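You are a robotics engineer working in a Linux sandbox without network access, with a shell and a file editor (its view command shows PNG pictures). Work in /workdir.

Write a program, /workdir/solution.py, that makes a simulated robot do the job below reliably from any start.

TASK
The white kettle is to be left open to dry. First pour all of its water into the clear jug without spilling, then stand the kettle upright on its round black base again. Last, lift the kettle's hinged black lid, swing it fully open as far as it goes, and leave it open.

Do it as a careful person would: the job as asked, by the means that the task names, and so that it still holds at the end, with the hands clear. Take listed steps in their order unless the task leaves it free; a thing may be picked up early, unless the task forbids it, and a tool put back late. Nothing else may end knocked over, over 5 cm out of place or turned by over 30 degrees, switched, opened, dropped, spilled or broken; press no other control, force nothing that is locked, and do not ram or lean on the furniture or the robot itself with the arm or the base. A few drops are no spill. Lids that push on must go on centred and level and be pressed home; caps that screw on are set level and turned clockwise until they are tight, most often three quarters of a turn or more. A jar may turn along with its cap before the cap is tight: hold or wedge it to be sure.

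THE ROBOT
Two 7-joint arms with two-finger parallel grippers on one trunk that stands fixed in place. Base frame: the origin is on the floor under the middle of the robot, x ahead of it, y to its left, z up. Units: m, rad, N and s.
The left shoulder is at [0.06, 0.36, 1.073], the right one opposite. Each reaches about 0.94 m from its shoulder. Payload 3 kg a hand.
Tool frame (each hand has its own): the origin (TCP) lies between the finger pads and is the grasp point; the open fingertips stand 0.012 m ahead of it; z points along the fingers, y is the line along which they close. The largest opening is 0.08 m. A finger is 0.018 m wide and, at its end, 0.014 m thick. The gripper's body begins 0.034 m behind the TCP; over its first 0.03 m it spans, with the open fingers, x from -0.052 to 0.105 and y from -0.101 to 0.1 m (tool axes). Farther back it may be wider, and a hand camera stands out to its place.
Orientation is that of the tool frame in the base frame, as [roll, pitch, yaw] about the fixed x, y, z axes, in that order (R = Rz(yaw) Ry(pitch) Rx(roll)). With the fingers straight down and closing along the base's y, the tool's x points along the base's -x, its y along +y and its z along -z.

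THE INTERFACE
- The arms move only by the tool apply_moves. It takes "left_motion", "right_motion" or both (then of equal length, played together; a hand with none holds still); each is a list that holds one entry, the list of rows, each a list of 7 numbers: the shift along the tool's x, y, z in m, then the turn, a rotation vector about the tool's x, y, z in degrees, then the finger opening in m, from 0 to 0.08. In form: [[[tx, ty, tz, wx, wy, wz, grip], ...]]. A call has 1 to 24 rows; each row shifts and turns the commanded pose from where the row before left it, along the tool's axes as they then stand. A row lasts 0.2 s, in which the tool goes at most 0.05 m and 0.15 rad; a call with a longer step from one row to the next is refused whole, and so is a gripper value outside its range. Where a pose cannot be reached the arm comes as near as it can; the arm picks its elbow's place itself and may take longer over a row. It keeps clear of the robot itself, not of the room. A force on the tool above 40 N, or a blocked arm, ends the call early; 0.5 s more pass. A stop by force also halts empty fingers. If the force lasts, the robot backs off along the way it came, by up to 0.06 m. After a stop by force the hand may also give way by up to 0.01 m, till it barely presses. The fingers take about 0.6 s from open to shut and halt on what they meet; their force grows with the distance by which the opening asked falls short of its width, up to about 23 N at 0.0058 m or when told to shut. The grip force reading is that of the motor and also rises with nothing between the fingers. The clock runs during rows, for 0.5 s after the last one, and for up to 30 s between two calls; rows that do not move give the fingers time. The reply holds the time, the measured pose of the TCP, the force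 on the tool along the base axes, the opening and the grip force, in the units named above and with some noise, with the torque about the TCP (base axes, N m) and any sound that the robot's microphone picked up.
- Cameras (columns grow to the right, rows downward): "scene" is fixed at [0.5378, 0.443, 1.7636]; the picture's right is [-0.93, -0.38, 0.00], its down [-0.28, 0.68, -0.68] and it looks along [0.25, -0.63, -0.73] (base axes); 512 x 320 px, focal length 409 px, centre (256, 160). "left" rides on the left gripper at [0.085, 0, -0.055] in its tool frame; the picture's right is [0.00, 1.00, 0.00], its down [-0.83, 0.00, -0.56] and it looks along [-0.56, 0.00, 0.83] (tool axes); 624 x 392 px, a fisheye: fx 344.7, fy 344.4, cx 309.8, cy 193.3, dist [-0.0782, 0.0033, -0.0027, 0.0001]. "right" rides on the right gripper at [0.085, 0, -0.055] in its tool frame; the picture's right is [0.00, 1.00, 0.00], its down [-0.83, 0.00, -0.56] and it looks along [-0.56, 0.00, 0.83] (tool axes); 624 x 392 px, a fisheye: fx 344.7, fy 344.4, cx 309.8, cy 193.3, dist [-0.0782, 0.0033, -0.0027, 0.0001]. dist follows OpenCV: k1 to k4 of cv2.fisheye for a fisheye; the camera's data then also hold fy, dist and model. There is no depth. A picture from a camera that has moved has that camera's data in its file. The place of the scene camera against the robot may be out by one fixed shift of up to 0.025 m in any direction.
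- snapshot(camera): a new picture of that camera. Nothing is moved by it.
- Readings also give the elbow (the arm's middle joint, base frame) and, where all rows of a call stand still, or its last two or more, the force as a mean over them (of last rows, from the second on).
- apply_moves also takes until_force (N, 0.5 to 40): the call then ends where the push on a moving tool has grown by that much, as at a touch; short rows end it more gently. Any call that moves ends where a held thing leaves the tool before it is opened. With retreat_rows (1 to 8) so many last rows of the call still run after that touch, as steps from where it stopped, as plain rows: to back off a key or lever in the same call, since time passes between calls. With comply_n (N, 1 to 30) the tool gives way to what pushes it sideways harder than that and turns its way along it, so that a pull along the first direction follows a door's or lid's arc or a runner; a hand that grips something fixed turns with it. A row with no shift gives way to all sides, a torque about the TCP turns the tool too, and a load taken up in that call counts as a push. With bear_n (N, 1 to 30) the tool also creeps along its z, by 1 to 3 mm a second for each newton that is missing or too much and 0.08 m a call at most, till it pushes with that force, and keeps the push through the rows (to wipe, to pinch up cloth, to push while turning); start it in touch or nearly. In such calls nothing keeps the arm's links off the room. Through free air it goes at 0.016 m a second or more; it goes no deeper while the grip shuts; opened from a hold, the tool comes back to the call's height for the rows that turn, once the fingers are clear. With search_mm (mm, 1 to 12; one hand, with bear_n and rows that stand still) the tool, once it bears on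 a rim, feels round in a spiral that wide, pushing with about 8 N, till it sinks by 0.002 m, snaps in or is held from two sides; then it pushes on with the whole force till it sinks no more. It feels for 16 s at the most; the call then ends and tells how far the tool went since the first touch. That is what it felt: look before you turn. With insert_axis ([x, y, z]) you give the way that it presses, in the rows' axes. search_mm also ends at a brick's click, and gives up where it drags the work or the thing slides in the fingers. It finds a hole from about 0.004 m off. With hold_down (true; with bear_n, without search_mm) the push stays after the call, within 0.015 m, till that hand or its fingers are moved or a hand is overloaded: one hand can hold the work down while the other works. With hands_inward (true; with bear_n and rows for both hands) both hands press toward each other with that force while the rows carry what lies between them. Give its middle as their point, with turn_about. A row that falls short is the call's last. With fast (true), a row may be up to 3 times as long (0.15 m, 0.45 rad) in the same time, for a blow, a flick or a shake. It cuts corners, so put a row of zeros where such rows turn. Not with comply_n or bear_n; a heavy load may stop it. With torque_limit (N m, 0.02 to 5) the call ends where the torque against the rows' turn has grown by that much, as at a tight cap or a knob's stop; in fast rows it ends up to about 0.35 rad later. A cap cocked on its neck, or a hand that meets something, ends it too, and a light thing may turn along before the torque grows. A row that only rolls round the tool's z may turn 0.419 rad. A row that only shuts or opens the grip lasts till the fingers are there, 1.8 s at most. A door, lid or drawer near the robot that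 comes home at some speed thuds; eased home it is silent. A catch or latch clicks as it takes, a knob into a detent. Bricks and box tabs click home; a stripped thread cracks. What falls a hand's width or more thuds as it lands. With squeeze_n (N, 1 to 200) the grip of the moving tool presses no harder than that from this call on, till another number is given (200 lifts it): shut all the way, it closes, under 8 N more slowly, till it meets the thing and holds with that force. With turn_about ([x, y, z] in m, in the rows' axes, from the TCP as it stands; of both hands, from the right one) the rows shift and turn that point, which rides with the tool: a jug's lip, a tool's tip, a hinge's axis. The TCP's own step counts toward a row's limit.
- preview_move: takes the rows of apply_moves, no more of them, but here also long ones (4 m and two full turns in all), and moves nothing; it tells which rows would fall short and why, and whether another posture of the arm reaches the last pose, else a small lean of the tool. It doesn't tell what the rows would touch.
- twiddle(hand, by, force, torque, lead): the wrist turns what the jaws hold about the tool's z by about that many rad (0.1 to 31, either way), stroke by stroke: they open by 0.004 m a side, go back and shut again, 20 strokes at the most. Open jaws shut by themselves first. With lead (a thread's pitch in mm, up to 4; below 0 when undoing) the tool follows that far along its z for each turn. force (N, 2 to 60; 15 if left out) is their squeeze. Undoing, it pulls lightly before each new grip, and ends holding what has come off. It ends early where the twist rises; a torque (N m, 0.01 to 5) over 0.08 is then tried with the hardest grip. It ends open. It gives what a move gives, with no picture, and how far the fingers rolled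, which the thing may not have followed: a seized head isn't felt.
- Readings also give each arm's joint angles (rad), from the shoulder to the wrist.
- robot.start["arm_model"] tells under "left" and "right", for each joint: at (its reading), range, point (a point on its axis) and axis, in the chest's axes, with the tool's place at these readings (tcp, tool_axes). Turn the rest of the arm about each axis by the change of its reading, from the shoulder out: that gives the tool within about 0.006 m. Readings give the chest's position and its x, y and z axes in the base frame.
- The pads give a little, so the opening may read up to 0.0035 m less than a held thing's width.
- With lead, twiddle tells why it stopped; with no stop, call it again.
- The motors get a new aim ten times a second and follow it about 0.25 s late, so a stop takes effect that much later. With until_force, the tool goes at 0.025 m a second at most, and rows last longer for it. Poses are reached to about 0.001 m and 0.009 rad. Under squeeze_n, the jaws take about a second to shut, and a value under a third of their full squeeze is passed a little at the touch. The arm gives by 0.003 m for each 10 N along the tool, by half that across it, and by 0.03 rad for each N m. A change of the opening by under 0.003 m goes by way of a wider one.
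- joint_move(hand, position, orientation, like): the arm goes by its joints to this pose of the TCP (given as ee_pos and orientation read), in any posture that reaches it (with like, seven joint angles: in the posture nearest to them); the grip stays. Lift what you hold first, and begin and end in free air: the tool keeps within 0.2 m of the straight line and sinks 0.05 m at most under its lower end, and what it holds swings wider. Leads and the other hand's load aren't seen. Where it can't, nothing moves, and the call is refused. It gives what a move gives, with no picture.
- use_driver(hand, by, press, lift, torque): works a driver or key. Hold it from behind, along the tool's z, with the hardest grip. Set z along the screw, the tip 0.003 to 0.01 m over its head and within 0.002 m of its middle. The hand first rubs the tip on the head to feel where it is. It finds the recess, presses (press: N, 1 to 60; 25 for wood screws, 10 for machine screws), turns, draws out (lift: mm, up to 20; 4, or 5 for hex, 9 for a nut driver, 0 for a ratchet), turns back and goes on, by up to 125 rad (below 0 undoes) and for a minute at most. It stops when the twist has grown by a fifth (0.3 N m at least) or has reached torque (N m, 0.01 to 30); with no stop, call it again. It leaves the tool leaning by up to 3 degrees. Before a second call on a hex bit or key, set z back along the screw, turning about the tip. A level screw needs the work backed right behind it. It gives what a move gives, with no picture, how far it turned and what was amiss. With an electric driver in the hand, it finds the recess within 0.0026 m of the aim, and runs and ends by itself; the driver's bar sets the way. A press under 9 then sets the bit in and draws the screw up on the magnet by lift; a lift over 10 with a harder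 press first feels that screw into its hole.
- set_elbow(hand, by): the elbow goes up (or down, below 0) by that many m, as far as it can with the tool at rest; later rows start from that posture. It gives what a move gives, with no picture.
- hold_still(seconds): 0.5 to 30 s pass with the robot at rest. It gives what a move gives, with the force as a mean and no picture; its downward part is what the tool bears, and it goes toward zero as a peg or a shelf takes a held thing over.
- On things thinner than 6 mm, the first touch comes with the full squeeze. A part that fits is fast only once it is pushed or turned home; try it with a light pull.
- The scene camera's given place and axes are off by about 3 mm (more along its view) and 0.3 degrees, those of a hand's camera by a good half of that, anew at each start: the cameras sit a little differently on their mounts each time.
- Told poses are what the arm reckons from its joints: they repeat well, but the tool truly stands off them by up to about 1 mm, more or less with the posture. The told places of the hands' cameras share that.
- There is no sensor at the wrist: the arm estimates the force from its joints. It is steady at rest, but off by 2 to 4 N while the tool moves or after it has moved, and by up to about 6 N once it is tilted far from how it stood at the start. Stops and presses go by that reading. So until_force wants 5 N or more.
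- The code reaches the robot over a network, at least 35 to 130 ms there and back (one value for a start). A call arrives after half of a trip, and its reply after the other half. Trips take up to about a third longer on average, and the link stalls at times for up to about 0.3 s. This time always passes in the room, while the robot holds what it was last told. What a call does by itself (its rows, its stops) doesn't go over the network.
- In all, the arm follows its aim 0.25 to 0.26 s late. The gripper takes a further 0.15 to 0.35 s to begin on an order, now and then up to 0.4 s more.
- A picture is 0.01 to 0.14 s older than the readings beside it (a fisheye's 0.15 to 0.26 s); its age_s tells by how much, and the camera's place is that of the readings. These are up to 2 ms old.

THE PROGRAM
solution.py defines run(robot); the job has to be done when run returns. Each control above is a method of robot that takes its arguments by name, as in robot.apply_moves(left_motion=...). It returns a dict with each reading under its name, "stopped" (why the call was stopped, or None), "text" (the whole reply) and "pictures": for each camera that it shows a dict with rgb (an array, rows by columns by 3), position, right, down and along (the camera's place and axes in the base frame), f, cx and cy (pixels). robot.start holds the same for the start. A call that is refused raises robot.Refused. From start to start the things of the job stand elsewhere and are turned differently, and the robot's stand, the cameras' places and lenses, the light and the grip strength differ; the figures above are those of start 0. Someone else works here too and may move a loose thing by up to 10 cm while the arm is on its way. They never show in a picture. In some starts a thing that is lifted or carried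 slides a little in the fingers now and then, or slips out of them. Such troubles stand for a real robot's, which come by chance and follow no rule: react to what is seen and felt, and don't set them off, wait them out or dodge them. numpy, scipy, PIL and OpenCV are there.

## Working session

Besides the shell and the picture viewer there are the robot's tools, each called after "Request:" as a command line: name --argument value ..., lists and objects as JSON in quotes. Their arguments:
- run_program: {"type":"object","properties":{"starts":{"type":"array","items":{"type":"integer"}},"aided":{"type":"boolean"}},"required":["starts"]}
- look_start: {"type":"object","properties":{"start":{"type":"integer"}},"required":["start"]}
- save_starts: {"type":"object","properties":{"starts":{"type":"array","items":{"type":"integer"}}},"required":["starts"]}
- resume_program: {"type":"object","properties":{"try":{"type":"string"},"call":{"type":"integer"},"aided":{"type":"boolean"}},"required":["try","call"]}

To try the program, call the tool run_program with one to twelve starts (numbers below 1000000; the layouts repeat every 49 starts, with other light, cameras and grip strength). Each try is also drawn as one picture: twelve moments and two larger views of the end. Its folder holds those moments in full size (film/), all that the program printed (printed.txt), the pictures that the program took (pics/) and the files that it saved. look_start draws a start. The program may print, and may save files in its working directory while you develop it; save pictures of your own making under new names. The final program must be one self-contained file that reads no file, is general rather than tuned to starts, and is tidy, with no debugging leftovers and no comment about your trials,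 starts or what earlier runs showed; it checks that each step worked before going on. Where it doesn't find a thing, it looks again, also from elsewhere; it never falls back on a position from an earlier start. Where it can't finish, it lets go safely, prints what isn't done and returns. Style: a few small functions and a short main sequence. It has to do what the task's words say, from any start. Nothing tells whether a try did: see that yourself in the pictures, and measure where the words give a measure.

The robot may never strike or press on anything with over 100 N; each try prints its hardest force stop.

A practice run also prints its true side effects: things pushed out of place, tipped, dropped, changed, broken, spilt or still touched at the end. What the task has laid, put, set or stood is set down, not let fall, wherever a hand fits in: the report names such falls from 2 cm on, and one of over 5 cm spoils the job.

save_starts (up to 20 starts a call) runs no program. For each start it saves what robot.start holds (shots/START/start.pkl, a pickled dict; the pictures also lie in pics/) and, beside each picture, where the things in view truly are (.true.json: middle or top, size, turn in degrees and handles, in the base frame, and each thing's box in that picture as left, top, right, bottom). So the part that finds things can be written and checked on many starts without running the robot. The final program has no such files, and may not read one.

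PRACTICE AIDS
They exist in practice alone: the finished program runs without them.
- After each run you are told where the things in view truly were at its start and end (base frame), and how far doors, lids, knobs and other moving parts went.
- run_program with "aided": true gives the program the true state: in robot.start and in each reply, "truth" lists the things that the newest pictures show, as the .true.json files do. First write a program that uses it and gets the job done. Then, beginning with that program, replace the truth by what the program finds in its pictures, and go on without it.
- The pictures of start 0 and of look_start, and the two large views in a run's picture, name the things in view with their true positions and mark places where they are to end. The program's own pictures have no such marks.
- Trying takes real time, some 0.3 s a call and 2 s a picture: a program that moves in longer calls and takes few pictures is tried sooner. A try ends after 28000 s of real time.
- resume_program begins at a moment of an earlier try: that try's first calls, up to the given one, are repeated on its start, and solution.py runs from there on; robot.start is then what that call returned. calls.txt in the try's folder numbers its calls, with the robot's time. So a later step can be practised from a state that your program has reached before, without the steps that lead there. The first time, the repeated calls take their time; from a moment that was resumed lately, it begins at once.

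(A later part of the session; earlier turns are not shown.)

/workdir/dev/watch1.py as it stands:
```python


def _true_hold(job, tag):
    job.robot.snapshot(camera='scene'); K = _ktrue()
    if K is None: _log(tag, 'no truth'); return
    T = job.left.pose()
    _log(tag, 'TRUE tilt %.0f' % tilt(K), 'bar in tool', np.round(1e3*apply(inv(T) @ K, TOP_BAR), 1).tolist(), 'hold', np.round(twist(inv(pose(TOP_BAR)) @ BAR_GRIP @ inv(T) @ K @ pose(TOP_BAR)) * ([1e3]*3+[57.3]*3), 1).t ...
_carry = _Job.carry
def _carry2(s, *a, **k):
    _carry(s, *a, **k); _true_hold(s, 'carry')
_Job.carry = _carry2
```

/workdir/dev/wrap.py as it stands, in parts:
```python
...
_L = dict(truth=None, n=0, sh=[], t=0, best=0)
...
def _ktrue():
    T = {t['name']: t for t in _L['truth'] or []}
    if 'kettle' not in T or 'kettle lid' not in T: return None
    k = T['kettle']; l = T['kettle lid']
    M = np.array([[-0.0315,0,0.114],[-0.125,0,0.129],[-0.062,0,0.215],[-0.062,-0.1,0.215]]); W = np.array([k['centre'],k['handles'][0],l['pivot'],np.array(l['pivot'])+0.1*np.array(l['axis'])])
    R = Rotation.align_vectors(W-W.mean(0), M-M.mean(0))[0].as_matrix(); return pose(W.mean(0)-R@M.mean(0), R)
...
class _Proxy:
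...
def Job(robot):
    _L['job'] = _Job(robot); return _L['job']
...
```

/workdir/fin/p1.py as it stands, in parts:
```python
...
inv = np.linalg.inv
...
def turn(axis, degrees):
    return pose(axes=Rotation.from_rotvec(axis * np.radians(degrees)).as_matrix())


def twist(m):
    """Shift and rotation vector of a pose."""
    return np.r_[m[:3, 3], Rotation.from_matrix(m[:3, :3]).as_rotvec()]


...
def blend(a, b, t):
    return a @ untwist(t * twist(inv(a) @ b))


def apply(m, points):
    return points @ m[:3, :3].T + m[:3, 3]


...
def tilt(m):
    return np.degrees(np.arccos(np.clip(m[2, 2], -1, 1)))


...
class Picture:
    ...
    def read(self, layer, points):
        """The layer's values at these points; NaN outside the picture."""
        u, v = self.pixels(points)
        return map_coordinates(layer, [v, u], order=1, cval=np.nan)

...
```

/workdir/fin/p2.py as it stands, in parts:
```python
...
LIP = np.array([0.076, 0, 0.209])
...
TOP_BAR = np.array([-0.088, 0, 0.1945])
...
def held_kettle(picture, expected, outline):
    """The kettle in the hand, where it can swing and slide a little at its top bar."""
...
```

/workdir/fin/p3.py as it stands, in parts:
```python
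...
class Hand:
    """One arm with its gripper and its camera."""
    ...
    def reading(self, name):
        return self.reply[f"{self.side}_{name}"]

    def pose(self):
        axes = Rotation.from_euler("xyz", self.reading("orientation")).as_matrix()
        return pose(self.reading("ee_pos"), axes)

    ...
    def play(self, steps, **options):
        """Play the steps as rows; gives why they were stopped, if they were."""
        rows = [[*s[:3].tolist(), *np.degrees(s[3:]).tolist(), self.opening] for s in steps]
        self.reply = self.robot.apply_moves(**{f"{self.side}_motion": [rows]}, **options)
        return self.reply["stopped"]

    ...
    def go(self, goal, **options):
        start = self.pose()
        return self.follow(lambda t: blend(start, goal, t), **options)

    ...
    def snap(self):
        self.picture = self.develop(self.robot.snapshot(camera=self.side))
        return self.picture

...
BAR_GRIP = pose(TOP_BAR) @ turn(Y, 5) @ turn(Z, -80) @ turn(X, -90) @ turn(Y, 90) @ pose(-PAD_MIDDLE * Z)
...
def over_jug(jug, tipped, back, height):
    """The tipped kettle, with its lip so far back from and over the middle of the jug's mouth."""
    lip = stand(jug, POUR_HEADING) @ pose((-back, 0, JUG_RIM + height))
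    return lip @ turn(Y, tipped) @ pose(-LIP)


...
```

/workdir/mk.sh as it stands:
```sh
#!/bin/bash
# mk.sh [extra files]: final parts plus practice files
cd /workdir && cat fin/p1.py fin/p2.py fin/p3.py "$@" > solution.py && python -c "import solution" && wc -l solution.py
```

```bash
cd /workdir && for s in 231 219; do echo == $s; grep TRUE runs/026_start$s/log.txt | cut -c1-130 | sed 's/carry TRUE//'; done
cat > dev/probe.py <<'EOF'


def run(robot):
    job = Job(robot); p = _Proxy(robot); job.robot = p
    _true_hold(job, 'probe')
    print(open('log.txt').read())
    job.left.snap()
EOF
./mk.sh dev/wrap.py dev/watch1.py dev/probe.py
```

```text
== 231
54.9  tilt 25 bar in tool [-5.3, 0.6, 1.2] hold [5.1, 0.8, -1.1, -0.1, 13.0, -0.3] w 0.027 24.3
60.0  tilt 23 bar in tool [-9.3, 1.5, 2.0] hold [9.1, 0.6, -2.3, -0.4, 16.7, 1.3] w 0.0267 23.7
64.2  tilt 48 bar in tool [-9.7, 1.5, 1.7] hold [9.5, 1.0, -2.3, -0.7, 15.8, 0.9] w 0.0265 24.1
71.6  tilt 59 bar in tool [-8.7, 1.7, 1.8] hold [8.6, 0.8, -2.4, -0.5, 14.3, 1.4] w 0.0267 23.8
76.3  tilt 57 bar in tool [-6.2, -1.3, 1.4] hold [6.2, 0.7, 0.8, 0.5, 1.7, 1.9] w 0.0283 24.3
87.7  tilt 74 bar in tool [-4.9, -1.8, 1.8] hold [5.1, 0.1, 1.4, 1.0, -0.8, 2.0] w 0.0288 23.8
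94.8  tilt 78 bar in tool [-3.7, -1.7, 1.2] hold [3.8, 0.4, 1.4, 1.5, -6.2, 2.6] w 0.0305 24.2
104.1  tilt 87 bar in tool [-2.3, -2.4, 1.4] hold [2.5, -0.0, 2.2, 2.4, -9.9, 2.7] w 0.032 24.1
111.3  tilt 97 bar in tool [-2.4, -2.2, 1.2] hold [2.6, 0.2, 2.0, 2.3, -10.6, 2.6] w 0.0323 23.9
117.4  tilt 105 bar in tool [-2.3, -2.1, 1.4] hold [2.5, 0.0, 1.9, 2.7, -10.7, 2.9] w 0.0323 24.2
123.4  tilt 111 bar in tool [-2.2, -2.2, 1.4] hold [2.4, -0.1, 2.0, 2.8, -11.0, 3.0] w 0.0323 24.5
127.0  tilt 112 bar in tool [-2.3, -2.2, 1.1] hold [2.5, 0.3, 2.0, 2.8, -11.1, 3.1] w 0.0323 24.0
135.8  tilt 112 bar in tool [-2.0, -2.4, 1.5] hold [2.3, -0.1, 2.2, 3.2, -11.1, 3.0] w 0.0323 23.7
137.1  tilt 112 bar in tool [-1.8, -2.3, 1.5] hold [2.0, -0.1, 2.1, 3.2, -11.0, 3.1] w 0.0323 23.8
138.9  tilt 105 bar in tool [-2.2, -2.0, 1.5] hold [2.4, -0.1, 1.8, 3.5, -11.0, 3.2] w 0.0325 24.3
140.8  tilt 98 bar in tool [-2.6, -2.6, 1.1] hold [2.8, 0.3, 2.3, 3.1, -10.8, 3.4] w 0.0325 23.5
142.7  tilt 91 bar in tool [-2.1, -2.0, 1.8] hold [2.4, -0.4, 1.8, 3.2, -11.0, 3.5] w 0.0325 24.1
144.6  tilt 84 bar in tool [-1.7, -2.5, 1.4] hold [2.0, -0.1, 2.3, 3.2, -11.2, 3.3] w 0.0325 24.2
146.8  tilt 77 bar in tool [-2.3, -2.2, 1.5] hold [2.5, -0.1, 2.0, 3.2, -10.8, 3.3] w 0.0323 24.4
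148.6  tilt 70 bar in tool [-2.1, -2.5, 1.4] hold [2.4, 0.0, 2.3, 3.1, -10.7, 3.3] w 0.032 23.8
150.9  tilt 62 bar in tool [-1.7, -2.2, 1.4] hold [1.9, -0.1, 2.0, 2.9, -8.4, 2.9] w 0.0305 23.8
154.2  tilt 56 bar in tool [2.2, 0.5, 1.1] hold [-2.2, -0.5, -0.4, 1.7, -0.0, 2.9] w 0.024 23.7
158.4  tilt 30 bar in tool [2.0, 0.3, 1.4] hold [-2.0, -0.7, -0.1, 2.1, 0.8, 2.9] w 0.024 24.2
162.9  tilt 12 bar in tool [1.9, 0.4, 1.2] hold [-1.8, -0.6, -0.2, 2.1, 1.2, 3.0] w 0.024 23.9
166.5  tilt 0 bar in tool [1.8, 0.4, 1.2] hold [-1.8, -0.6, -0.3, 2.0, 1.6, 3.0] w 0.024 24.4
168.8  tilt 1 bar in tool [1.3, 0.3, 1.0] hold [-1.3, -0.3, -0.2, 2.2, 2.1, 2.9] w 0.024 23.8
171.0  tilt 0 bar in tool [1.5, 0.2, 0.8] hold [-1.5, -0.0, -0.0, 1.8, 2.1, 2.9] w 0.024 24.5
172.9  tilt 1 bar in tool [1.6, -0.0, 1.5] hold [-1.5, -0.8, 0.2, 2.2, 1.8, 2.9] w 0.024 23.8
== 219
54.9  tilt 18 bar in tool [0.9, 1.3, 1.4] hold [-0.9, -0.5, -1.2, 0.2, 1.9, -0.4] w 0.0239 33.7
60.1  tilt 19 bar in tool [0.9, 1.2, 0.9] hold [-1.0, -0.1, -1.1, -0.2, 2.6, -0.1] w 0.0239 33.7
67.0  tilt 44 bar in tool [1.3, 0.9, 4.7] hold [-0.7, -3.8, -0.9, -1.7, 1.1, 3.0] w 0.0237 34.1
74.4  tilt 59 bar in tool [1.7, 0.9, 4.5] hold [-1.1, -3.7, -0.8, -1.8, 0.4, 3.2] w 0.0237 33.9
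79.6  tilt 69 bar in tool [1.6, 0.6, 4.5] hold [-1.1, -3.7, -0.5, -1.6, 0.1, 3.4] w 0.0237 34.0
85.5  tilt 77 bar in tool [1.2, 0.7, 4.7] hold [-0.6, -3.8, -0.7, -1.1, 0.3, 4.1] w 0.0239 34.3
91.5  tilt 83 bar in tool [1.6, 0.8, 4.8] hold [-1.0, -4.1, -0.8, -0.3, -1.0, 4.6] w 0.0242 33.8
97.9  tilt 90 bar in tool [1.8, 0.6, 4.8] hold [-1.2, -4.1, -0.5, 0.2, -2.0, 5.3] w 0.0246 33.8
104.0  tilt 98 bar in tool [2.1, 0.6, 4.9] hold [-1.4, -4.2, -0.4, 0.5, -2.3, 5.7] w 0.0246 34.1
109.8  tilt 105 bar in tool [1.8, 0.3, 4.6] hold [-1.2, -3.9, -0.2, 0.6, -2.0, 5.5] w 0.0246 33.9
115.7  tilt 112 bar in tool [2.2, 0.7, 4.5] hold [-1.6, -3.8, -0.6, 1.1, -2.7, 6.3] w 0.0248 33.7
119.4  tilt 107 bar in tool [2.9, 0.9, 4.1] hold [-2.3, -3.5, -0.7, 0.7, -7.0, 6.8] w 0.0262 33.6
128.4  tilt 112 bar in tool [3.3, 1.2, 4.2] hold [-2.8, -3.7, -1.0, 0.8, -7.1, 7.1] w 0.0262 33.7
129.6  tilt 112 bar in tool [3.0, 0.8, 4.2] hold [-2.4, -3.7, -0.6, 1.4, -6.6, 7.3] w 0.0262 34.2
131.6  tilt 105 bar in tool [3.2, 0.8, 4.2] hold [-2.7, -3.7, -0.6, 1.9, -7.0, 7.5] w 0.0262 34.3
133.4  tilt 98 bar in tool [3.5, 1.4, 4.4] hold [-3.0, -3.9, -1.1, 1.7, -7.5, 7.9] w 0.0262 33.7
135.2  tilt 91 bar in tool [3.2, 0.8, 4.0] hold [-2.6, -3.5, -0.5, 1.4, -7.2, 8.0] w 0.0262 34.3
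137.0  tilt 84 bar in tool [3.4, 0.9, 3.9] hold [-2.9, -3.5, -0.7, 1.3, -7.1, 7.8] w 0.0262 33.6
138.8  tilt 77 bar in tool [3.0, 0.9, 4.5] hold [-2.4, -4.0, -0.7, 1.6, -7.0, 7.5] w 0.0262 34.2
141.5  tilt 70 bar in tool [3.4, 1.2, 4.2] hold [-2.9, -3.7, -0.9, 1.9, -7.2, 7.6] w 0.0262 34.5
143.9  tilt 61 bar in tool [3.0, 0.9, 4.7] hold [-2.4, -4.2, -0.7, 1.5, -6.3, 7.5] w 0.026 33.6
147.1  tilt 52 bar in tool [1.6, 1.3, 4.0] hold [-1.1, -3.3, -1.2, -0.0, 0.2, 7.6] w 0.0237 34.0
154.2  tilt 26 bar in tool [1.2, 1.1, 4.1] hold [-0.8, -3.2, -1.0, -0.0, 1.0, 9.0] w 0.0237 33.7
158.6  tilt 9 bar in tool [1.4, 0.9, 4.1] hold [-0.9, -3.3, -0.8, 1.0, 1.7, 8.6] w 0.0237 34.1
162.0  tilt 1 bar in tool [1.3, 1.0, 3.8] hold [-0.9, -2.9, -0.9, 1.0, 1.8, 8.2] w 0.0237 34.0
164.2  tilt 1 bar in tool [1.6, 1.0, 3.3] hold [-1.3, -2.5, -0.9, 0.7, 1.7, 8.5] w 0.0237 34.1
166.3  tilt 1 bar in tool [1.6, 1.2, 3.7] hold [-1.2, -2.9, -1.1, 0.8, 1.4, 8.1] w 0.0237 33.9
168.1  tilt 1 bar in tool [1.5, 0.9, 3.6] hold [-1.1, -2.8, -0.8, 0.8, 1.5, 8.5] w 0.0237 34.4
819 solution.py
```

Request:
resume_program --try "025_start231" --call 59 --aided true

```text
start 231: the program crashed; ended at 135 s after 0 calls; force stops 0; side effects: kettle tipped; kettle is still touched; kettle lid was not taken as far as it goes; picture: runs/027_start231/film.png
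truly, at the start (base frame, m): kettle middle [0.78, -0.134, 0.914], turned -90.0 degrees; water jug middle [0.834, 0.173, 0.905], turned -45.0 degrees; kettle lid middle [0.781, -0.106, 1.015], turned to -0.0 degrees (shut 0.0, open 82.0)
truly, at the end (base frame, m): kettle middle [0.802, 0.129, 1.166], turned 76.0 degrees; water jug middle [0.834, 0.173, 0.905], turned -45.0 degrees; kettle base top [0.78, -0.102, 0.817], turned 180.0 degrees; kettle lid middle [0.823, 0.209, 1.101], turned to 0.4 degrees (shut 0.0, open 82.0); kettle switch middle [0.693, 0.093, 1.216], turned to -0.0 degrees (shut 0.0, open 14.0); kettle base plug middle [0.982, 0.05, 0.97], turned -90.0 degrees; mug middle [0.66, 0.21, 0.847], turned -110.0 degrees; kettle base middle [0.78, -0.102, 0.811], turned -90.0 degrees; mug middle [0.65, 0.08, 0.847], turned -80.0 degrees; watering can middle [0.78, 0.52, 0.907], turned -120.0 degrees; kettle base cord middle [0.937, 0.009, 0.833]; teaspoon middle [0.65, 0.33, 0.807], turned -170.0 degrees
truly, parts that move: kettle lid turns from 0 (shut) to 82 (open) degrees: -0 at the start, -0 to 0.4 on the way, 0.4 at the end; kettle switch turns from 0 (shut) to 14 (open) degrees: 0 at the start, 0 to 0 on the way, -0 at the end
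Traceback (most recent call last):
  File "solution.py", line 816, in run
    job = Job(robot); p = _Proxy(robot); job.robot = p
  File "solution.py", line 798, in Job
    _L['job'] = _Job(robot); return _L['job']
                ~~~~^^^^^^^
  File "solution.py", line 510, in __init__
    self.robot, self.left, self.right = robot, Hand(robot, "left"), Hand(robot, "right")
                                               ~~~~^^^^^^^^^^^^^^^
  File "solution.py", line 377, in __init__
    self.picture = self.develop(robot.start)
                   ~~~~~~~~~~~~^^^^^^^^^^^^^
  File "solution.py", line 445, in develop
    data = reply["pictures"][self.side]
           ~~~~~~~~~~~~~~~~~^^^^^^^^^^^
KeyError: 'left'
```

Request:
resume_program --try "025_start231" --call 67 --aided true

```text
start 231: the program crashed; ended at 148 s after 0 calls; force stops 0; side effects: kettle tipped; kettle lid is still touched; kettle is still touched; kettle lid was not taken as far as it goes; picture: runs/028_start231/film.png
truly, at the start (base frame, m): kettle middle [0.78, -0.134, 0.914], turned -90.0 degrees; water jug middle [0.834, 0.173, 0.905], turned -45.0 degrees; kettle lid middle [0.781, -0.106, 1.015], turned to -0.0 degrees (shut 0.0, open 82.0)
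truly, at the end (base frame, m): kettle middle [0.787, 0.078, 1.109], turned -102.0 degrees; water jug middle [0.834, 0.173, 0.905], turned -45.0 degrees; kettle base top [0.78, -0.102, 0.817], turned 180.0 degrees; kettle lid middle [0.815, 0.177, 1.129], turned to -0.0 degrees (shut 0.0, open 82.0); kettle switch middle [0.673, 0.027, 1.1], turned to -0.0 degrees (shut 0.0, open 14.0); kettle base plug middle [0.982, 0.05, 0.97], turned -90.0 degrees; kettle base middle [0.78, -0.102, 0.811], turned -90.0 degrees; mug middle [0.65, 0.08, 0.847], turned -80.0 degrees; mug middle [0.66, 0.21, 0.847], turned -110.0 degrees; kettle base cord middle [0.937, 0.009, 0.833]
truly, parts that move: kettle lid turns from 0 (shut) to 82 (open) degrees: -0 at the start, -0 to 0.4 on the way, -0 at the end; kettle switch turns from 0 (shut) to 14 (open) degrees: -0 at the start, -0 to -0 on the way, -0 at the end
Traceback (most recent call last):
  File "solution.py", line 816, in run
    job = Job(robot); p = _Proxy(robot); job.robot = p
  File "solution.py", line 798, in Job
    _L['job'] = _Job(robot); return _L['job']
                ~~~~^^^^^^^
  File "solution.py", line 510, in __init__
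    self.robot, self.left, self.right = robot, Hand(robot, "left"), Hand(robot, "right")
                                               ~~~~^^^^^^^^^^^^^^^
  File "solution.py", line 377, in __init__
    self.picture = self.develop(robot.start)
                   ~~~~~~~~~~~~^^^^^^^^^^^^^
  File "solution.py", line 445, in develop
    data = reply["pictures"][self.side]
           ~~~~~~~~~~~~~~~~~^^^^^^^^^^^
KeyError: 'left'
```

```bash
cd /workdir && cat > dev/probe.py <<'EOF'


def bare_hand(robot, side):
    h = Hand.__new__(Hand); h.robot, h.side, h.reply, h.opening = robot, side, robot.start, 0
    return h
def run(robot):
    import types
    p = _Proxy(robot); job = types.SimpleNamespace(robot=p, left=bare_hand(p, 'left'))
    _true_hold(job, 'probe')
    print(open('log.txt').read(), job.left.reading('wrist_force'), job.left.reading('wrist_torque'))
    p.snapshot(camera='left')
EOF
./mk.sh dev/wrap.py dev/watch1.py dev/probe.py
```

```text
823 solution.py
```

Request:
resume_program --try "025_start231" --call 59 --aided true

```text
start 231: the program ran to its end; ended at 135 s after 2 calls; force stops 0; side effects: kettle tipped; kettle is still touched; kettle lid was not taken as far as it goes; picture: runs/029_start231/film.png
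truly, at the start (base frame, m): kettle middle [0.78, -0.134, 0.914], turned -90.0 degrees; water jug middle [0.834, 0.173, 0.905], turned -45.0 degrees; kettle lid middle [0.781, -0.106, 1.015], turned to -0.0 degrees (shut 0.0, open 82.0)
truly, at the end (base frame, m): kettle middle [0.802, 0.129, 1.165], turned 76.0 degrees; water jug middle [0.834, 0.173, 0.905], turned -45.0 degrees; kettle base top [0.78, -0.102, 0.817], turned 180.0 degrees; kettle lid middle [0.823, 0.209, 1.101], turned to 0.4 degrees (shut 0.0, open 82.0); kettle switch middle [0.693, 0.093, 1.216], turned to -0.0 degrees (shut 0.0, open 14.0); kettle base plug middle [0.982, 0.05, 0.97], turned -90.0 degrees; mug middle [0.66, 0.21, 0.847], turned -110.0 degrees; kettle base middle [0.78, -0.102, 0.811], turned -90.0 degrees; mug middle [0.65, 0.08, 0.847], turned -80.0 degrees; watering can middle [0.78, 0.52, 0.907], turned -120.0 degrees; kettle base cord middle [0.937, 0.009, 0.833]; teaspoon middle [0.65, 0.33, 0.807], turned -170.0 degrees
truly, parts that move: kettle lid turns from 0 (shut) to 82 (open) degrees: -0 at the start, -0 to 0.4 on the way, 0.4 at the end; kettle switch turns from 0 (shut) to 14 (open) degrees: -0 at the start, -0 to -0 on the way, -0 at the end
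0.0 probe TRUE tilt 112 bar in tool [4.5, 1.2, 6.9] hold [-3.5, -6.6, -0.9, 0.8, -14.6, 4.4] w 0.0297 24.1
 [4.1, -8.1, -9.1] [1.22, -0.31, 0.46]
```

Request:
resume_program --try "025_start231" --call 67 --aided true

```text
start 231: the program ran to its end; ended at 148 s after 2 calls; force stops 0; side effects: kettle tipped; kettle lid is still touched; kettle is still touched; kettle lid was not taken as far as it goes; picture: runs/030_start231/film.png
truly, at the start (base frame, m): kettle middle [0.78, -0.134, 0.914], turned -90.0 degrees; water jug middle [0.834, 0.173, 0.905], turned -45.0 degrees; kettle lid middle [0.781, -0.106, 1.015], turned to -0.0 degrees (shut 0.0, open 82.0)
truly, at the end (base frame, m): kettle middle [0.787, 0.078, 1.109], turned -102.0 degrees; water jug middle [0.834, 0.173, 0.905], turned -45.0 degrees; kettle base top [0.78, -0.102, 0.817], turned 180.0 degrees; kettle lid middle [0.815, 0.177, 1.129], turned to -0.0 degrees (shut 0.0, open 82.0); kettle switch middle [0.673, 0.027, 1.1], turned to -0.0 degrees (shut 0.0, open 14.0); kettle base plug middle [0.982, 0.05, 0.97], turned -90.0 degrees; kettle base middle [0.78, -0.102, 0.811], turned -90.0 degrees; mug middle [0.65, 0.08, 0.847], turned -80.0 degrees; mug middle [0.66, 0.21, 0.847], turned -110.0 degrees; kettle base cord middle [0.937, 0.009, 0.833]
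truly, parts that move: kettle lid turns from 0 (shut) to 82 (open) degrees: -0 at the start, -0 to -0 on the way, -0 at the end; kettle switch turns from 0 (shut) to 14 (open) degrees: -0 at the start, -0 to -0 on the way, -0 at the end
0.0 probe TRUE tilt 64 bar in tool [3.5, 4.8, 6.5] hold [-2.9, -6.0, -4.6, 2.4, -27.3, 6.0] w 0.05 0.0
 [2.9, -7.0, -7.0] [0.87, 0.1, 0.44]
```

Request:
resume_program --try "025_start231" --call 66 --aided true

```text
start 231: the program ran to its end; ended at 147 s after 2 calls; force stops 0; side effects: kettle tipped; kettle is still touched; kettle lid was not taken as far as it goes; picture: runs/031_start231/film.png
truly, at the start (base frame, m): kettle middle [0.78, -0.134, 0.914], turned -90.0 degrees; water jug middle [0.834, 0.173, 0.905], turned -45.0 degrees; kettle lid middle [0.781, -0.106, 1.015], turned to -0.0 degrees (shut 0.0, open 82.0)
truly, at the end (base frame, m): kettle middle [0.786, 0.062, 1.125], turned -103.0 degrees; water jug middle [0.834, 0.173, 0.905], turned -45.0 degrees; kettle base top [0.78, -0.102, 0.817], turned 180.0 degrees; kettle lid middle [0.813, 0.163, 1.121], turned to -0.0 degrees (shut 0.0, open 82.0); kettle switch middle [0.672, 0.01, 1.132], turned to -0.0 degrees (shut 0.0, open 14.0); kettle base plug middle [0.982, 0.05, 0.97], turned -90.0 degrees; kettle base middle [0.78, -0.102, 0.811], turned -90.0 degrees; mug middle [0.65, 0.08, 0.847], turned -80.0 degrees; mug middle [0.66, 0.21, 0.847], turned -110.0 degrees; kettle base cord middle [0.937, 0.009, 0.833]
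truly, parts that move: kettle lid turns from 0 (shut) to 82 (open) degrees: -0 at the start, -0 to 0.4 on the way, -0 at the end; kettle switch turns from 0 (shut) to 14 (open) degrees: -0 at the start, -0 to -0 on the way, -0 at the end
0.0 probe TRUE tilt 77 bar in tool [4.8, 1.9, 6.8] hold [-3.9, -6.6, -1.6, 0.9, -14.9, 5.3] w 0.0297 24.1
 [1.2, -6.9, -7.7] [1.06, -0.07, 0.49]
```

Request:
resume_program --try "025_start231" --call 65 --aided true

```text
start 231: the program ran to its end; ended at 145 s after 2 calls; force stops 0; side effects: kettle tipped; kettle is still touched; kettle lid was not taken as far as it goes; picture: runs/032_start231/film.png
truly, at the start (base frame, m): kettle middle [0.78, -0.134, 0.914], turned -90.0 degrees; water jug middle [0.834, 0.173, 0.905], turned -45.0 degrees; kettle lid middle [0.781, -0.106, 1.015], turned to -0.0 degrees (shut 0.0, open 82.0)
truly, at the end (base frame, m): kettle middle [0.787, 0.073, 1.133], turned -101.0 degrees; water jug middle [0.834, 0.173, 0.905], turned -45.0 degrees; kettle base top [0.78, -0.102, 0.817], turned 180.0 degrees; kettle lid middle [0.813, 0.173, 1.116], turned to -0.0 degrees (shut 0.0, open 82.0); kettle switch middle [0.673, 0.023, 1.149], turned to -0.0 degrees (shut 0.0, open 14.0); kettle base plug middle [0.982, 0.05, 0.97], turned -90.0 degrees; kettle base middle [0.78, -0.102, 0.811], turned -90.0 degrees; mug middle [0.66, 0.21, 0.847], turned -110.0 degrees; mug middle [0.65, 0.08, 0.847], turned -80.0 degrees; kettle base cord middle [0.937, 0.009, 0.833]
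truly, parts that move: kettle lid turns from 0 (shut) to 82 (open) degrees: -0 at the start, -0 to 0.4 on the way, -0 at the end; kettle switch turns from 0 (shut) to 14 (open) degrees: -0 at the start, -0 to -0 on the way, -0 at the end
0.0 probe TRUE tilt 84 bar in tool [4.7, 1.5, 7.1] hold [-3.7, -6.9, -1.2, 1.2, -14.7, 5.2] w 0.0297 24.1
 [1.6, -7.2, -8.7] [1.06, -0.23, 0.44]
```

```bash
cd /workdir && cat > slides.py <<'EOF'
import glob, re, sys, numpy as np
def vec(s): return np.array([float(x) for x in re.findall(r'-?\d+\.?\d*(?:e-?\d+)?', s)])
for pat in sys.argv[1:]:
  for f in sorted(glob.glob('runs/%s_*/log.txt'%pat)):
    L=open(f).read().splitlines(); out=[]
    for l in L:
        if 'held_kettle K' in l and 'ERR' in l:
            h=vec(l.split('hold')[1].split(']')[0]); e=vec(l.split('ERR')[1].split(']')[0])
            ey=e[1]+np.radians(e[5])*(-88)-np.radians(e[3])*194.5   # error at the bar
            out.append('%4.1f'%-(h[1]-ey))
    g=[float(l.split(' w ')[1].split()[1]) for l in L if ' left [' in l and float(l.split(' w ')[1].split()[0])<0.044]
    print(f[5:8],f[14:17].strip('/l'),'%2.0fN'%np.median(g),' '.join(out[:18]))
EOF
python slides.py 014 017 020 022 026; grep -A14 '^60.1 carry' runs/026_start219/log.txt | cut -c1-170 | head -8
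```

```text
014 18 38N  1.9  2.1  2.7  1.7  2.0  1.6  2.1  1.8  1.6  1.6  1.8  2.2  1.8  2.0  1.9  1.8  1.7
014 19 36N -1.4 -1.8 -0.5 -0.7 -0.6 -0.7 -0.4 -0.7 -0.0 -0.1 -0.5 -0.2 -1.0 -0.7 -0.3 -0.5 -0.6
014 20 26N  2.0  1.7  1.6  2.1  2.4  1.9  2.1  2.6  2.2  2.3  3.1  2.3  5.0  5.5  5.5  4.8  5.3
014 21 31N -0.7 -0.9 -1.3 -1.4 -0.9 -1.0 -1.4 -1.1 -1.6 -2.0 -1.4 -1.6 -1.0 -0.9 -0.9 -1.4 -1.1
014 22 25N -1.2 -0.5 -0.4 -0.7 -1.0 -0.6 -1.2 -0.4 -0.8 -0.6 -0.7 -1.3 -0.6 -0.3 -0.7 -0.5 -0.6
014 23 34N -0.6 -0.4 -0.3 -0.4 -0.9 -0.5 -0.5 -0.7 -0.5 -1.3 -1.2 -1.0 -0.5 -0.8 -1.2 -0.6 -0.3
014 24 25N -2.5 -3.9
014 25 35N  3.1  3.5  2.7  3.0  3.8  3.4  4.3  4.5  4.6  4.3  4.0  4.2  4.6  4.6  4.9  5.5  5.0
014 26 36N  3.0  2.8  2.4  2.7  2.6  2.5  2.9  2.4  2.3  2.4  2.4  2.6  3.0  2.2  2.6  2.6  2.7
014 27 23N  1.5  1.1  1.7  1.6  1.9  1.7  1.5  1.7  1.8  1.7  2.2  1.9  2.5  2.6  2.7  2.6  2.7
014 28 35N  1.7  1.6  0.9  1.4  1.9  1.4  2.0  1.4  2.2  2.0  2.4  2.7  2.5  2.6  2.8  2.6  2.8
014 29 43N  0.0  0.5  0.8  0.8  0.6  1.2  0.9  1.0  1.0  0.8  1.2  1.2  0.6  1.2  1.5  0.7  0.5
017 24 25N -0.3  0.0  0.0 -0.1  0.3  0.1  0.6  0.9  0.9  0.8  0.4  1.1  2.8  3.4  3.3  3.1  3.1
017 30 32N  1.6  1.4  1.0  1.5  1.6  1.2  1.5  1.2  1.0  2.3  1.9  1.5  1.7  1.4  1.8  2.0  1.8
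017 31 33N  0.3  1.5  1.6  2.1  3.2  3.5  3.1  3.2  3.2  3.1  3.1  3.3  3.8  2.8  2.4  3.3  3.5
017 32 29N  0.7  1.5  0.9  1.6  1.3  1.0  1.8  1.5  1.3  1.5  0.9  1.2  1.5  2.0  2.4  1.8  2.2
017 33 34N  0.8  1.0  0.4  1.4  1.4  0.9  1.2  0.8  1.4  1.1  0.5  0.7  1.2  0.5  1.3  0.7  0.7
017 34 21N -0.2 -0.1 -0.3 -0.0  0.1 -0.5  0.4  0.3 -0.1 -0.4 -0.0 -0.7 -0.3  0.2  0.3 -0.1  0.2
017 35 36N  1.0  0.7  0.3  0.8  0.7  0.9  1.7  1.5  1.7  1.1  1.5  1.3  2.3  1.8  2.3  1.9  2.1
017 36 32N -0.6 -0.2  0.8 -0.1  0.4  0.6  0.8  0.8  0.6  1.2  0.5  1.1  2.5  2.3  2.5  2.8  2.4
017 37 39N  0.7  0.9  1.2  0.7  0.9  0.7  0.4  0.7  1.0  0.6  0.9  0.8  0.9  0.5  0.4  0.9  0.6
017 38 31N  2.0  1.9  2.1  1.3  1.1  1.7  2.0  1.6  1.7  2.4  1.6  1.7  1.1  2.4  2.2  2.0  2.6
017 39 32N  0.6 -0.0 -0.3  0.5  0.1  0.3  0.3 -0.0  0.3  0.4  1.0  0.6  0.3  0.7  0.6  0.3  0.6
017 40 27N -0.4 -0.6  3.6  3.5  4.3  4.0  4.0  3.7  3.5  3.7  4.1  3.6  3.5  2.7  3.0  2.7  3.1
020 152 24N  0.8  0.4  1.4  0.7  1.3  0.9  1.3  1.2  1.0  0.9  1.4  1.0  0.5  1.2  1.1  1.0  0.4
022 141 29N -1.5 -1.4 -2.3 -0.8 -1.3 -0.9 -1.4 -1.0 -0.6 -0.9 -1.2 -1.0  0.4 -0.4 -0.1 -0.1
022 142 23N  0.8  0.6  0.9  0.7  0.9  1.1  1.0  1.4  0.9  0.5  1.1  1.4  0.8  1.5  1.7  1.0  1.1  1.3
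022 143 28N -0.3 -0.1 -0.5 -0.7  0.4  0.5  0.5  0.1  0.4  0.0  0.2  0.5 -0.1  0.5  0.8  0.4
022 152 24N -0.8 -0.5 -0.7 -0.5 -0.7 -0.5 -0.2 -0.3 -0.2 -0.7 -0.2 -0.6 -0.7 -0.4 -0.7 -0.3
026 217 24N  0.2  0.4 -0.3 -0.3  0.1  0.3  0.3 -0.3  0.4  0.9  0.0  0.6  0.5  0.9  1.0  1.1
026 219 34N  0.3  0.1  3.8  3.7  3.7  4.2  4.0  4.2  3.6  3.7  3.6  3.5  2.9  2.7  2.2  3.0
026 231 24N  0.3  0.3 -0.6 -0.8 -0.6 -0.3 -0.9 -0.2  0.1 -0.0 -0.4 -0.2  0.3  0.3  0.5  0.7
60.1 carry TRUE tilt 19 bar in tool [0.9, 1.2, 0.9] hold [-1.0, -0.1, -1.1, -0.2, 2.6, -0.1] w 0.0239 33.7
63.6   #27 apply_moves left [0.7373, -0.0707, 1.2713] F [1.7, -1.1, -16.1] w 0.0239 33.7 q [0.7, 0.4, -0.1, 1.4, -1.9, 0.4, -2.1] 
67.0   #28 apply_moves left [0.7916, 0.0259, 1.2758] F [2.4, -0.9, -15.7] w 0.0237 34.1 q [0.5, 0.4, -0.2, 1.4, -1.8, 0.2, -2.0] 
67.0 carry TRUE tilt 44 bar in tool [1.3, 0.9, 4.7] hold [-0.7, -3.8, -0.9, -1.7, 1.1, 3.0] w 0.0237 34.1
70.4   #30 apply_moves right [0.5833, -0.1126, 1.1519] F [0.7, 2.2, 2.0] w 0.0798 0.1 q [0.2, -0.2, 0.2, 2.3, 0.9, 0.4, -1.1] 
70.4 #31 jug_near [0.8335 0.1884 0.7991] ERR [1.0, 2.7, -0.9] share 0.72
70.4 #32 held_kettle K [ 0.7735 -0.0484  1.0737] head 77.0 tilt 44.7 ERR [-1.3, 2.4, -2.9, 0.9, 0.5, -2.6] lip [3.8, -2.9, -3.0] hold [-0.6, -0.5, -3.0, -0.6, 1.5, 0.6] s
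74.4   #33 apply_moves left [0.805, 0.082, 1.1943] F [0.0, -1.3, -16.1] w 0.0237 33.9 q [0.4, 0.4, -0.1, 1.5, -2.4, 0.2, -1.2] 
```

```bash
cd /workdir && sed -n 22,32p runs/026_start219/calls.txt | tr '\n' ';'; cat > dev/probe2.py <<'EOF'


def bare_hand(robot, side):
    h = Hand.__new__(Hand); h.robot, h.side, h.reply, h.opening = robot, side, robot.start, 0
    return h
def run(robot):
    import types
    p = _Proxy(robot); job = types.SimpleNamespace(robot=p, left=bare_hand(p, 'left'))
    _true_hold(job, 'probe')
    K = _ktrue(); hold = inv(K) @ job.left.pose()
    goal = over_jug(np.array([0.8325, 0.1857, 0.8]), 45, 0.04, 0.16)
    a, b = K @ pose(LIP), goal @ pose(LIP)
    for t in np.linspace(0, 1, 7)[1:]:
        job.left.go(blend(a, b, t) @ pose(-LIP) @ hold, step=0.012, swing=0.04)
        _true_hold(job, 'step')
    print(open('log.txt').read())
EOF
./mk.sh dev/wrap.py dev/watch1.py dev/probe2.py
```

```text
22 54.9 s apply_moves;23 54.9 s snapshot;24 55.2 s snapshot;25 60.1 s apply_moves;26 60.1 s snapshot;27 63.6 s apply_moves;28 67.0 s apply_moves;29 67.0 s snapshot;30 70.4 s apply_moves;31 70.4 s snapshot;32 70.7 s snapshot;828 solution.py
```

Request:
resume_program --try "026_start219" --call 26 --aided true

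```text
start 219: the program ran to its end; ended at 72 s after 13 calls; force stops 0; side effects: kettle tipped; kettle is still touched; kettle lid was not taken as far as it goes; picture: runs/033_start219/film.png
truly, at the start (base frame, m): kettle middle [0.73, -0.184, 0.914], turned -90.0 degrees; water jug middle [0.808, 0.187, 0.905], turned 177.0 degrees; kettle lid middle [0.73, -0.156, 1.015], turned to -0.0 degrees (shut 0.0, open 82.0)
truly, at the end (base frame, m): kettle middle [0.791, 0.011, 1.178], turned -99.0 degrees; water jug middle [0.808, 0.187, 0.905], turned 177.0 degrees; kettle base top [0.73, -0.152, 0.817], turned 180.0 degrees; kettle lid middle [0.809, 0.098, 1.233], turned to -0.0 degrees (shut 0.0, open 82.0); kettle switch middle [0.682, -0.04, 1.142], turned to -0.0 degrees (shut 0.0, open 14.0); kettle base plug middle [0.932, 0.0, 0.97], turned -90.0 degrees; kettle base middle [0.73, -0.152, 0.811], turned -90.0 degrees
truly, parts that move: kettle lid turns from 0 (shut) to 82 (open) degrees: -0 at the start, -0 to -0 on the way, -0 at the end; kettle switch turns from 0 (shut) to 14 (open) degrees: 0 at the start, 0 to 0 on the way, -0 at the end
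0.0 probe TRUE tilt 19 bar in tool [0.9, 0.9, 0.9] hold [-1.0, -0.1, -0.9, -0.2, 2.6, -0.1] w 0.0239 34.0
61.9   #2 apply_moves left [0.7028, -0.129, 1.2661] F [2.1, -0.7, -15.3] w 0.0239 33.7 q [0.8, 0.4, -0.1, 1.4, -1.9, 0.5, -2.3] 
61.9 step TRUE tilt 23 bar in tool [1.1, 0.9, 0.8] hold [-1.2, -0.0, -0.8, 0.3, 2.2, -0.5] w 0.0239 33.7
63.9   #4 apply_moves left [0.7211, -0.0996, 1.2677] F [1.2, -2.4, -15.5] w 0.0239 33.8 q [0.7, 0.4, -0.1, 1.4, -1.9, 0.4, -2.2] 
63.9 step TRUE tilt 27 bar in tool [1.0, 1.2, 0.9] hold [-1.1, -0.1, -1.1, 0.0, 2.5, -0.2] w 0.0239 33.8
65.7   #6 apply_moves left [0.7377, -0.0701, 1.2704] F [2.0, -1.9, -15.3] w 0.0239 34.5 q [0.7, 0.4, -0.1, 1.4, -1.9, 0.4, -2.1] 
65.7 step TRUE tilt 31 bar in tool [0.9, 0.9, 1.1] hold [-0.9, -0.3, -0.9, -0.1, 1.9, -0.2] w 0.0239 34.5
67.5   #8 apply_moves left [0.7556, -0.0395, 1.2722] F [1.6, -1.3, -15.2] w 0.0239 34.0 q [0.6, 0.4, -0.1, 1.4, -1.9, 0.3, -2.1] 
67.5 step TRUE tilt 35 bar in tool [1.4, 1.5, 0.9] hold [-1.6, -0.2, -1.4, 0.4, 1.5, -0.0] w 0.0239 34.0
70.0   #10 apply_moves left [0.7739, -0.0065, 1.2739] F [0.4, -1.3, -14.8] w 0.0237 34.1 q [0.6, 0.4, -0.2, 1.4, -1.9, 0.3, -2.0] 
70.0 step TRUE tilt 39 bar in tool [1.3, 0.6, 4.4] hold [-0.7, -3.6, -0.6, -1.6, 0.9, 3.5] w 0.0237 34.1
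71.8   #12 apply_moves left [0.7913, 0.0261, 1.2754] F [2.4, -0.7, -15.5] w 0.0237 34.1 q [0.5, 0.4, -0.2, 1.4, -1.8, 0.2, -2.0] 
71.8 step TRUE tilt 43 bar in tool [1.6, 1.0, 4.9] hold [-1.0, -4.1, -0.9, -1.3, 1.1, 3.9] w 0.0237 34.1
```

```bash
cd /workdir && cat > dev/probe2.py <<'EOF'


def bare_hand(robot, side):
    h = Hand.__new__(Hand); h.robot, h.side, h.reply, h.opening = robot, side, robot.start, 0
    return h
def run(robot):
    import types
    p = _Proxy(robot); job = types.SimpleNamespace(robot=p, left=bare_hand(p, 'left'))
    _true_hold(job, 'probe')
    K = _ktrue(); hold = inv(K) @ job.left.pose()
    goal = over_jug(np.array([0.8325, 0.1857, 0.8]), 45, 0.04, 0.16)
    a, b = K @ pose(LIP), goal @ pose(LIP)
    for t in np.linspace(0.64, 0.88, 7):
        job.left.go(blend(a, b, t) @ pose(-LIP) @ hold, step=0.012, swing=0.04)
        r = job.left.reply; p.snapshot(camera='scene'); K2 = _ktrue()
        print('%.2f' % t, r['time'], r['left_joint angles'], r['left_elbow'], np.round(1e3*apply(inv(job.left.pose()) @ K2, TOP_BAR), 1), r['text'].split('\n')[0][:120])
EOF
./mk.sh dev/wrap.py dev/watch1.py dev/probe2.py
```

```text
828 solution.py
```

Request:
resume_program --try "026_start219" --call 26 --aided true

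```text
start 219: the program ran to its end; ended at 73 s after 15 calls; force stops 0; side effects: kettle tipped; kettle is still touched; kettle lid was not taken as far as it goes; picture: runs/034_start219/film.png
truly, at the start (base frame, m): kettle middle [0.73, -0.184, 0.914], turned -90.0 degrees; water jug middle [0.808, 0.187, 0.905], turned 177.0 degrees; kettle lid middle [0.73, -0.156, 1.015], turned to -0.0 degrees (shut 0.0, open 82.0)
truly, at the end (base frame, m): kettle middle [0.777, -0.009, 1.176], turned -105.0 degrees; water jug middle [0.808, 0.187, 0.905], turned 177.0 degrees; kettle base top [0.73, -0.152, 0.817], turned 180.0 degrees; kettle lid middle [0.801, 0.075, 1.234], turned to -0.0 degrees (shut 0.0, open 82.0); kettle switch middle [0.666, -0.049, 1.134], turned to -0.0 degrees (shut 0.0, open 14.0); kettle base plug middle [0.932, 0.0, 0.97], turned -90.0 degrees; kettle base middle [0.73, -0.152, 0.811], turned -90.0 degrees
truly, parts that move: kettle lid turns from 0 (shut) to 82 (open) degrees: -0 at the start, -0 to -0 on the way, -0 at the end; kettle switch turns from 0 (shut) to 14 (open) degrees: 0 at the start, 0 to 0 on the way, -0 at the end
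0.64 64.1 [0.635, 0.372, -0.147, 1.436, -1.876, 0.344, -2.075] [0.2211, 0.256, 1.3379] [1.1 1.2 0.6] time: 64.1
0.68 65.3 [0.621, 0.375, -0.148, 1.431, -1.847, 0.328, -2.077] [0.2232, 0.258, 1.337] [1.  0.9 1.1] time: 65.3
0.72 66.6 [0.616, 0.375, -0.152, 1.431, -1.874, 0.326, -2.035] [0.224, 0.2599, 1.3371] [0.7 1.  0.8] time: 66.6
0.76 68.8 [0.599, 0.372, -0.157, 1.428, -1.861, 0.3, -2.035] [0.2249, 0.2629, 1.3379] [1.  1.4 0.9] time: 68.8
0.80 70.0 [0.592, 0.377, -0.159, 1.424, -1.855, 0.305, -2.019] [0.227, 0.264, 1.3371] [1.6 0.8 0.8] time: 70.0
0.84 71.3 [0.576, 0.379, -0.162, 1.419, -1.855, 0.283, -1.998] [0.229, 0.2659, 1.336] [1.  1.  0.8] time: 71.3
0.88 72.5 [0.565, 0.38, -0.166, 1.415, -1.852, 0.274, -1.984] [0.23, 0.2681, 1.336] [0.7 1.2 0.6] time: 72.5
```

```bash
cd /workdir && cat > dev/probe2.py <<'EOF'


def bare_hand(robot, side):
    h = Hand.__new__(Hand); h.robot, h.side, h.reply, h.opening = robot, side, robot.start, 0
    return h
def run(robot):
    import types
    p = _Proxy(robot); job = types.SimpleNamespace(robot=p, left=bare_hand(p, 'left'))
    _true_hold(job, 'probe')
    K = _ktrue(); hold = inv(K) @ job.left.pose()
    goal = over_jug(np.array([0.8325, 0.1857, 0.8]), 45, 0.04, 0.16)
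    a, b = K @ pose(LIP), goal @ pose(LIP)
    at = lambda t: blend(a, b, t) @ pose(-LIP) @ hold
    job.left.go(at(0.68), step=0.012, swing=0.04)
    last = job.left.reply['time']
    for t in np.linspace(0.70, 0.80, 6):
        job.left.play([twist(inv(job.left.pose()) @ at(t))])
        r = job.left.reply
        print('%.2f' % t, 'took %.2f' % (r['time'] - last), r['left_joint angles'], r['left_gripper_width'], r['left_wrist_force'])
        if r['time'] - last > 1.2: print(r['text'][:900])
        last = r['time']
    _true_hold(job, 'end'); print(open('log.txt').read().splitlines()[-1])
EOF
./mk.sh dev/wrap.py dev/watch1.py dev/probe2.py
```

```text
834 solution.py
```

Request:
resume_program --try "026_start219" --call 26 --aided true

```text
start 219: the program ran to its end; ended at 69 s after 9 calls; force stops 0; side effects: kettle tipped; kettle is still touched; kettle lid was not taken as far as it goes; picture: runs/035_start219/film.png
truly, at the start (base frame, m): kettle middle [0.73, -0.184, 0.914], turned -90.0 degrees; water jug middle [0.808, 0.187, 0.905], turned 177.0 degrees; kettle lid middle [0.73, -0.156, 1.015], turned to -0.0 degrees (shut 0.0, open 82.0)
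truly, at the end (base frame, m): kettle middle [0.769, -0.022, 1.175], turned -106.0 degrees; water jug middle [0.808, 0.187, 0.905], turned 177.0 degrees; kettle base top [0.73, -0.152, 0.817], turned 180.0 degrees; kettle lid middle [0.793, 0.06, 1.236], turned to -0.0 degrees (shut 0.0, open 82.0); kettle switch middle [0.658, -0.058, 1.131], turned to -0.0 degrees (shut 0.0, open 14.0); kettle base plug middle [0.932, 0.0, 0.97], turned -90.0 degrees; kettle base middle [0.73, -0.152, 0.811], turned -90.0 degrees
truly, parts that move: kettle lid turns from 0 (shut) to 82 (open) degrees: -0 at the start, -0 to -0 on the way, -0 at the end; kettle switch turns from 0 (shut) to 14 (open) degrees: 0 at the start, 0 to 0 on the way, -0 at the end
0.70 took 0.70 [0.618, 0.375, -0.152, 1.428, -1.871, 0.321, -2.053] 0.0239 [0.9, -1.4, -14.6]
0.72 took 0.80 [0.613, 0.374, -0.152, 1.431, -1.855, 0.323, -2.051] 0.0239 [1.8, -2.4, -14.0]
0.74 took 0.70 [0.607, 0.375, -0.155, 1.428, -1.871, 0.316, -2.033] 0.0239 [1.8, -1.7, -14.2]
0.76 took 0.80 [0.602, 0.375, -0.155, 1.429, -1.866, 0.316, -2.021] 0.0239 [1.5, -1.5, -14.7]
0.78 took 0.70 [0.593, 0.377, -0.157, 1.424, -1.848, 0.302, -2.037] 0.0239 [1.2, -1.2, -15.4]
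0.80 took 0.90 [0.59, 0.377, -0.159, 1.424, -1.871, 0.295, -2.0] 0.0239 [0.7, -1.1, -14.9]
68.9 end TRUE tilt 39 bar in tool [1.1, 1.1, 1.2] hold [-1.1, -0.4, -1.0, 0.2, 1.7, -0.2] w 0.0239 33.9
```

```bash
cd /workdir && sed -n 17,36p runs/025_start231/calls.txt | tr '\n' ';'; cat > dev/probe.py <<'EOF'


def bare_hand(robot, side):
    h = Hand.__new__(Hand); h.robot, h.side, h.reply, h.opening, h.mount_error = robot, side, robot.start, 0, np.zeros(3)
    return h
def run(robot):
    import types
    p = _Proxy(robot); job = types.SimpleNamespace(robot=p, left=bare_hand(p, 'left')); _L['job'] = job
    _true_hold(job, 'probe')
    r = bare_hand(p, 'right'); r.opening = 0.08
    seen = held_kettle(r.snap(), job.left.pose() @ inv(BAR_GRIP), lifted_outline)
    print(open('log.txt').read().splitlines()[0], '| seen bar', None if seen is None else np.round(1e3 * apply(inv(job.left.pose()) @ seen, TOP_BAR), 1))
EOF
./mk.sh dev/wrap.py dev/watch1.py dev/probe.py
```

```text
17 46.1 s apply_moves;18 47.8 s apply_moves;19 51.4 s apply_moves;20 53.0 s hold_still;21 53.0 s snapshot;22 57.0 s apply_moves;23 57.1 s snapshot;24 63.0 s apply_moves;25 67.2 s apply_moves;26 70.5 s apply_moves;27 70.6 s snapshot;28 71.0 s snapshot;29 75.1 s apply_moves;30 76.7 s hold_still;31 76.8 s snapshot;32 80.1 s apply_moves;33 81.9 s hold_still;34 82.0 s snapshot;35 86.9 s apply_moves;36 88.5 s hold_still;824 solution.py
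```

Request:
resume_program --try "025_start231" --call 29 --aided true

```text
start 231: the program ran to its end; ended at 75 s after 2 calls; force stops 0; side effects: kettle tipped; kettle is still touched; kettle lid was not taken as far as it goes; picture: runs/036_start231/film.png
truly, at the start (base frame, m): kettle middle [0.78, -0.134, 0.914], turned -90.0 degrees; water jug middle [0.834, 0.173, 0.905], turned -45.0 degrees; kettle lid middle [0.781, -0.106, 1.015], turned to -0.0 degrees (shut 0.0, open 82.0)
truly, at the end (base frame, m): kettle middle [0.791, 0.047, 1.104], turned -101.0 degrees; water jug middle [0.834, 0.173, 0.905], turned -45.0 degrees; kettle base top [0.78, -0.102, 0.817], turned 180.0 degrees; kettle lid middle [0.811, 0.145, 1.137], turned to -0.0 degrees (shut 0.0, open 82.0); kettle switch middle [0.682, -0.009, 1.081], turned to -0.0 degrees (shut 0.0, open 14.0); kettle base plug middle [0.982, 0.05, 0.97], turned -90.0 degrees; mug middle [0.65, 0.08, 0.847], turned -80.0 degrees; kettle base cord middle [0.937, 0.009, 0.833]; mug middle [0.66, 0.21, 0.847], turned -110.0 degrees; kettle base middle [0.78, -0.102, 0.811], turned -90.0 degrees
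truly, parts that move: kettle lid turns from 0 (shut) to 82 (open) degrees: -0 at the start, -0 to -0 on the way, -0 at the end; kettle switch turns from 0 (shut) to 14 (open) degrees: 0 at the start, 0 to 0 on the way, -0 at the end
0.0 probe TRUE tilt 56 bar in tool [2.4, 1.0, 6.7] hold [-1.5, -6.0, -0.8, -2.4, -0.7, 2.0] w 0.0243 24.1 | seen bar [2.7 1.7 5.3]
```

```bash
cd /workdir && cat > dev/probe3.py <<'EOF'


def bare_hand(robot, side):
    h = Hand.__new__(Hand); h.robot, h.side, h.reply, h.opening = robot, side, robot.start, 0
    return h
def run(robot):
    p = _Proxy(robot); h = bare_hand(p, 'left')
    def bar():
        p.snapshot(camera='scene'); K = _ktrue()
        return '%.1f' % (1e3*apply(inv(h.pose()) @ K, TOP_BAR)[2])
    T = h.pose(); out = [bar()]
    K = _ktrue(); hold = inv(K) @ T
    at = lambda a: K @ pose(TOP_BAR) @ turn(Y, a - tilt(K)) @ pose(-TOP_BAR) @ hold
    for lo, hi, swing in ((5, 24, 0.04), (26, 50, 0.012), (26, 50, 0.04)):
        out.append('| %d-%d at %.3f:' % (lo, hi, swing))
        for i in range(10):
            h.go(at(hi if i % 2 else lo), step=0.012, swing=swing); out.append(bar())
    print(' '.join(out))
EOF
./mk.sh dev/wrap.py dev/probe3.py
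```

```text
819 solution.py
```

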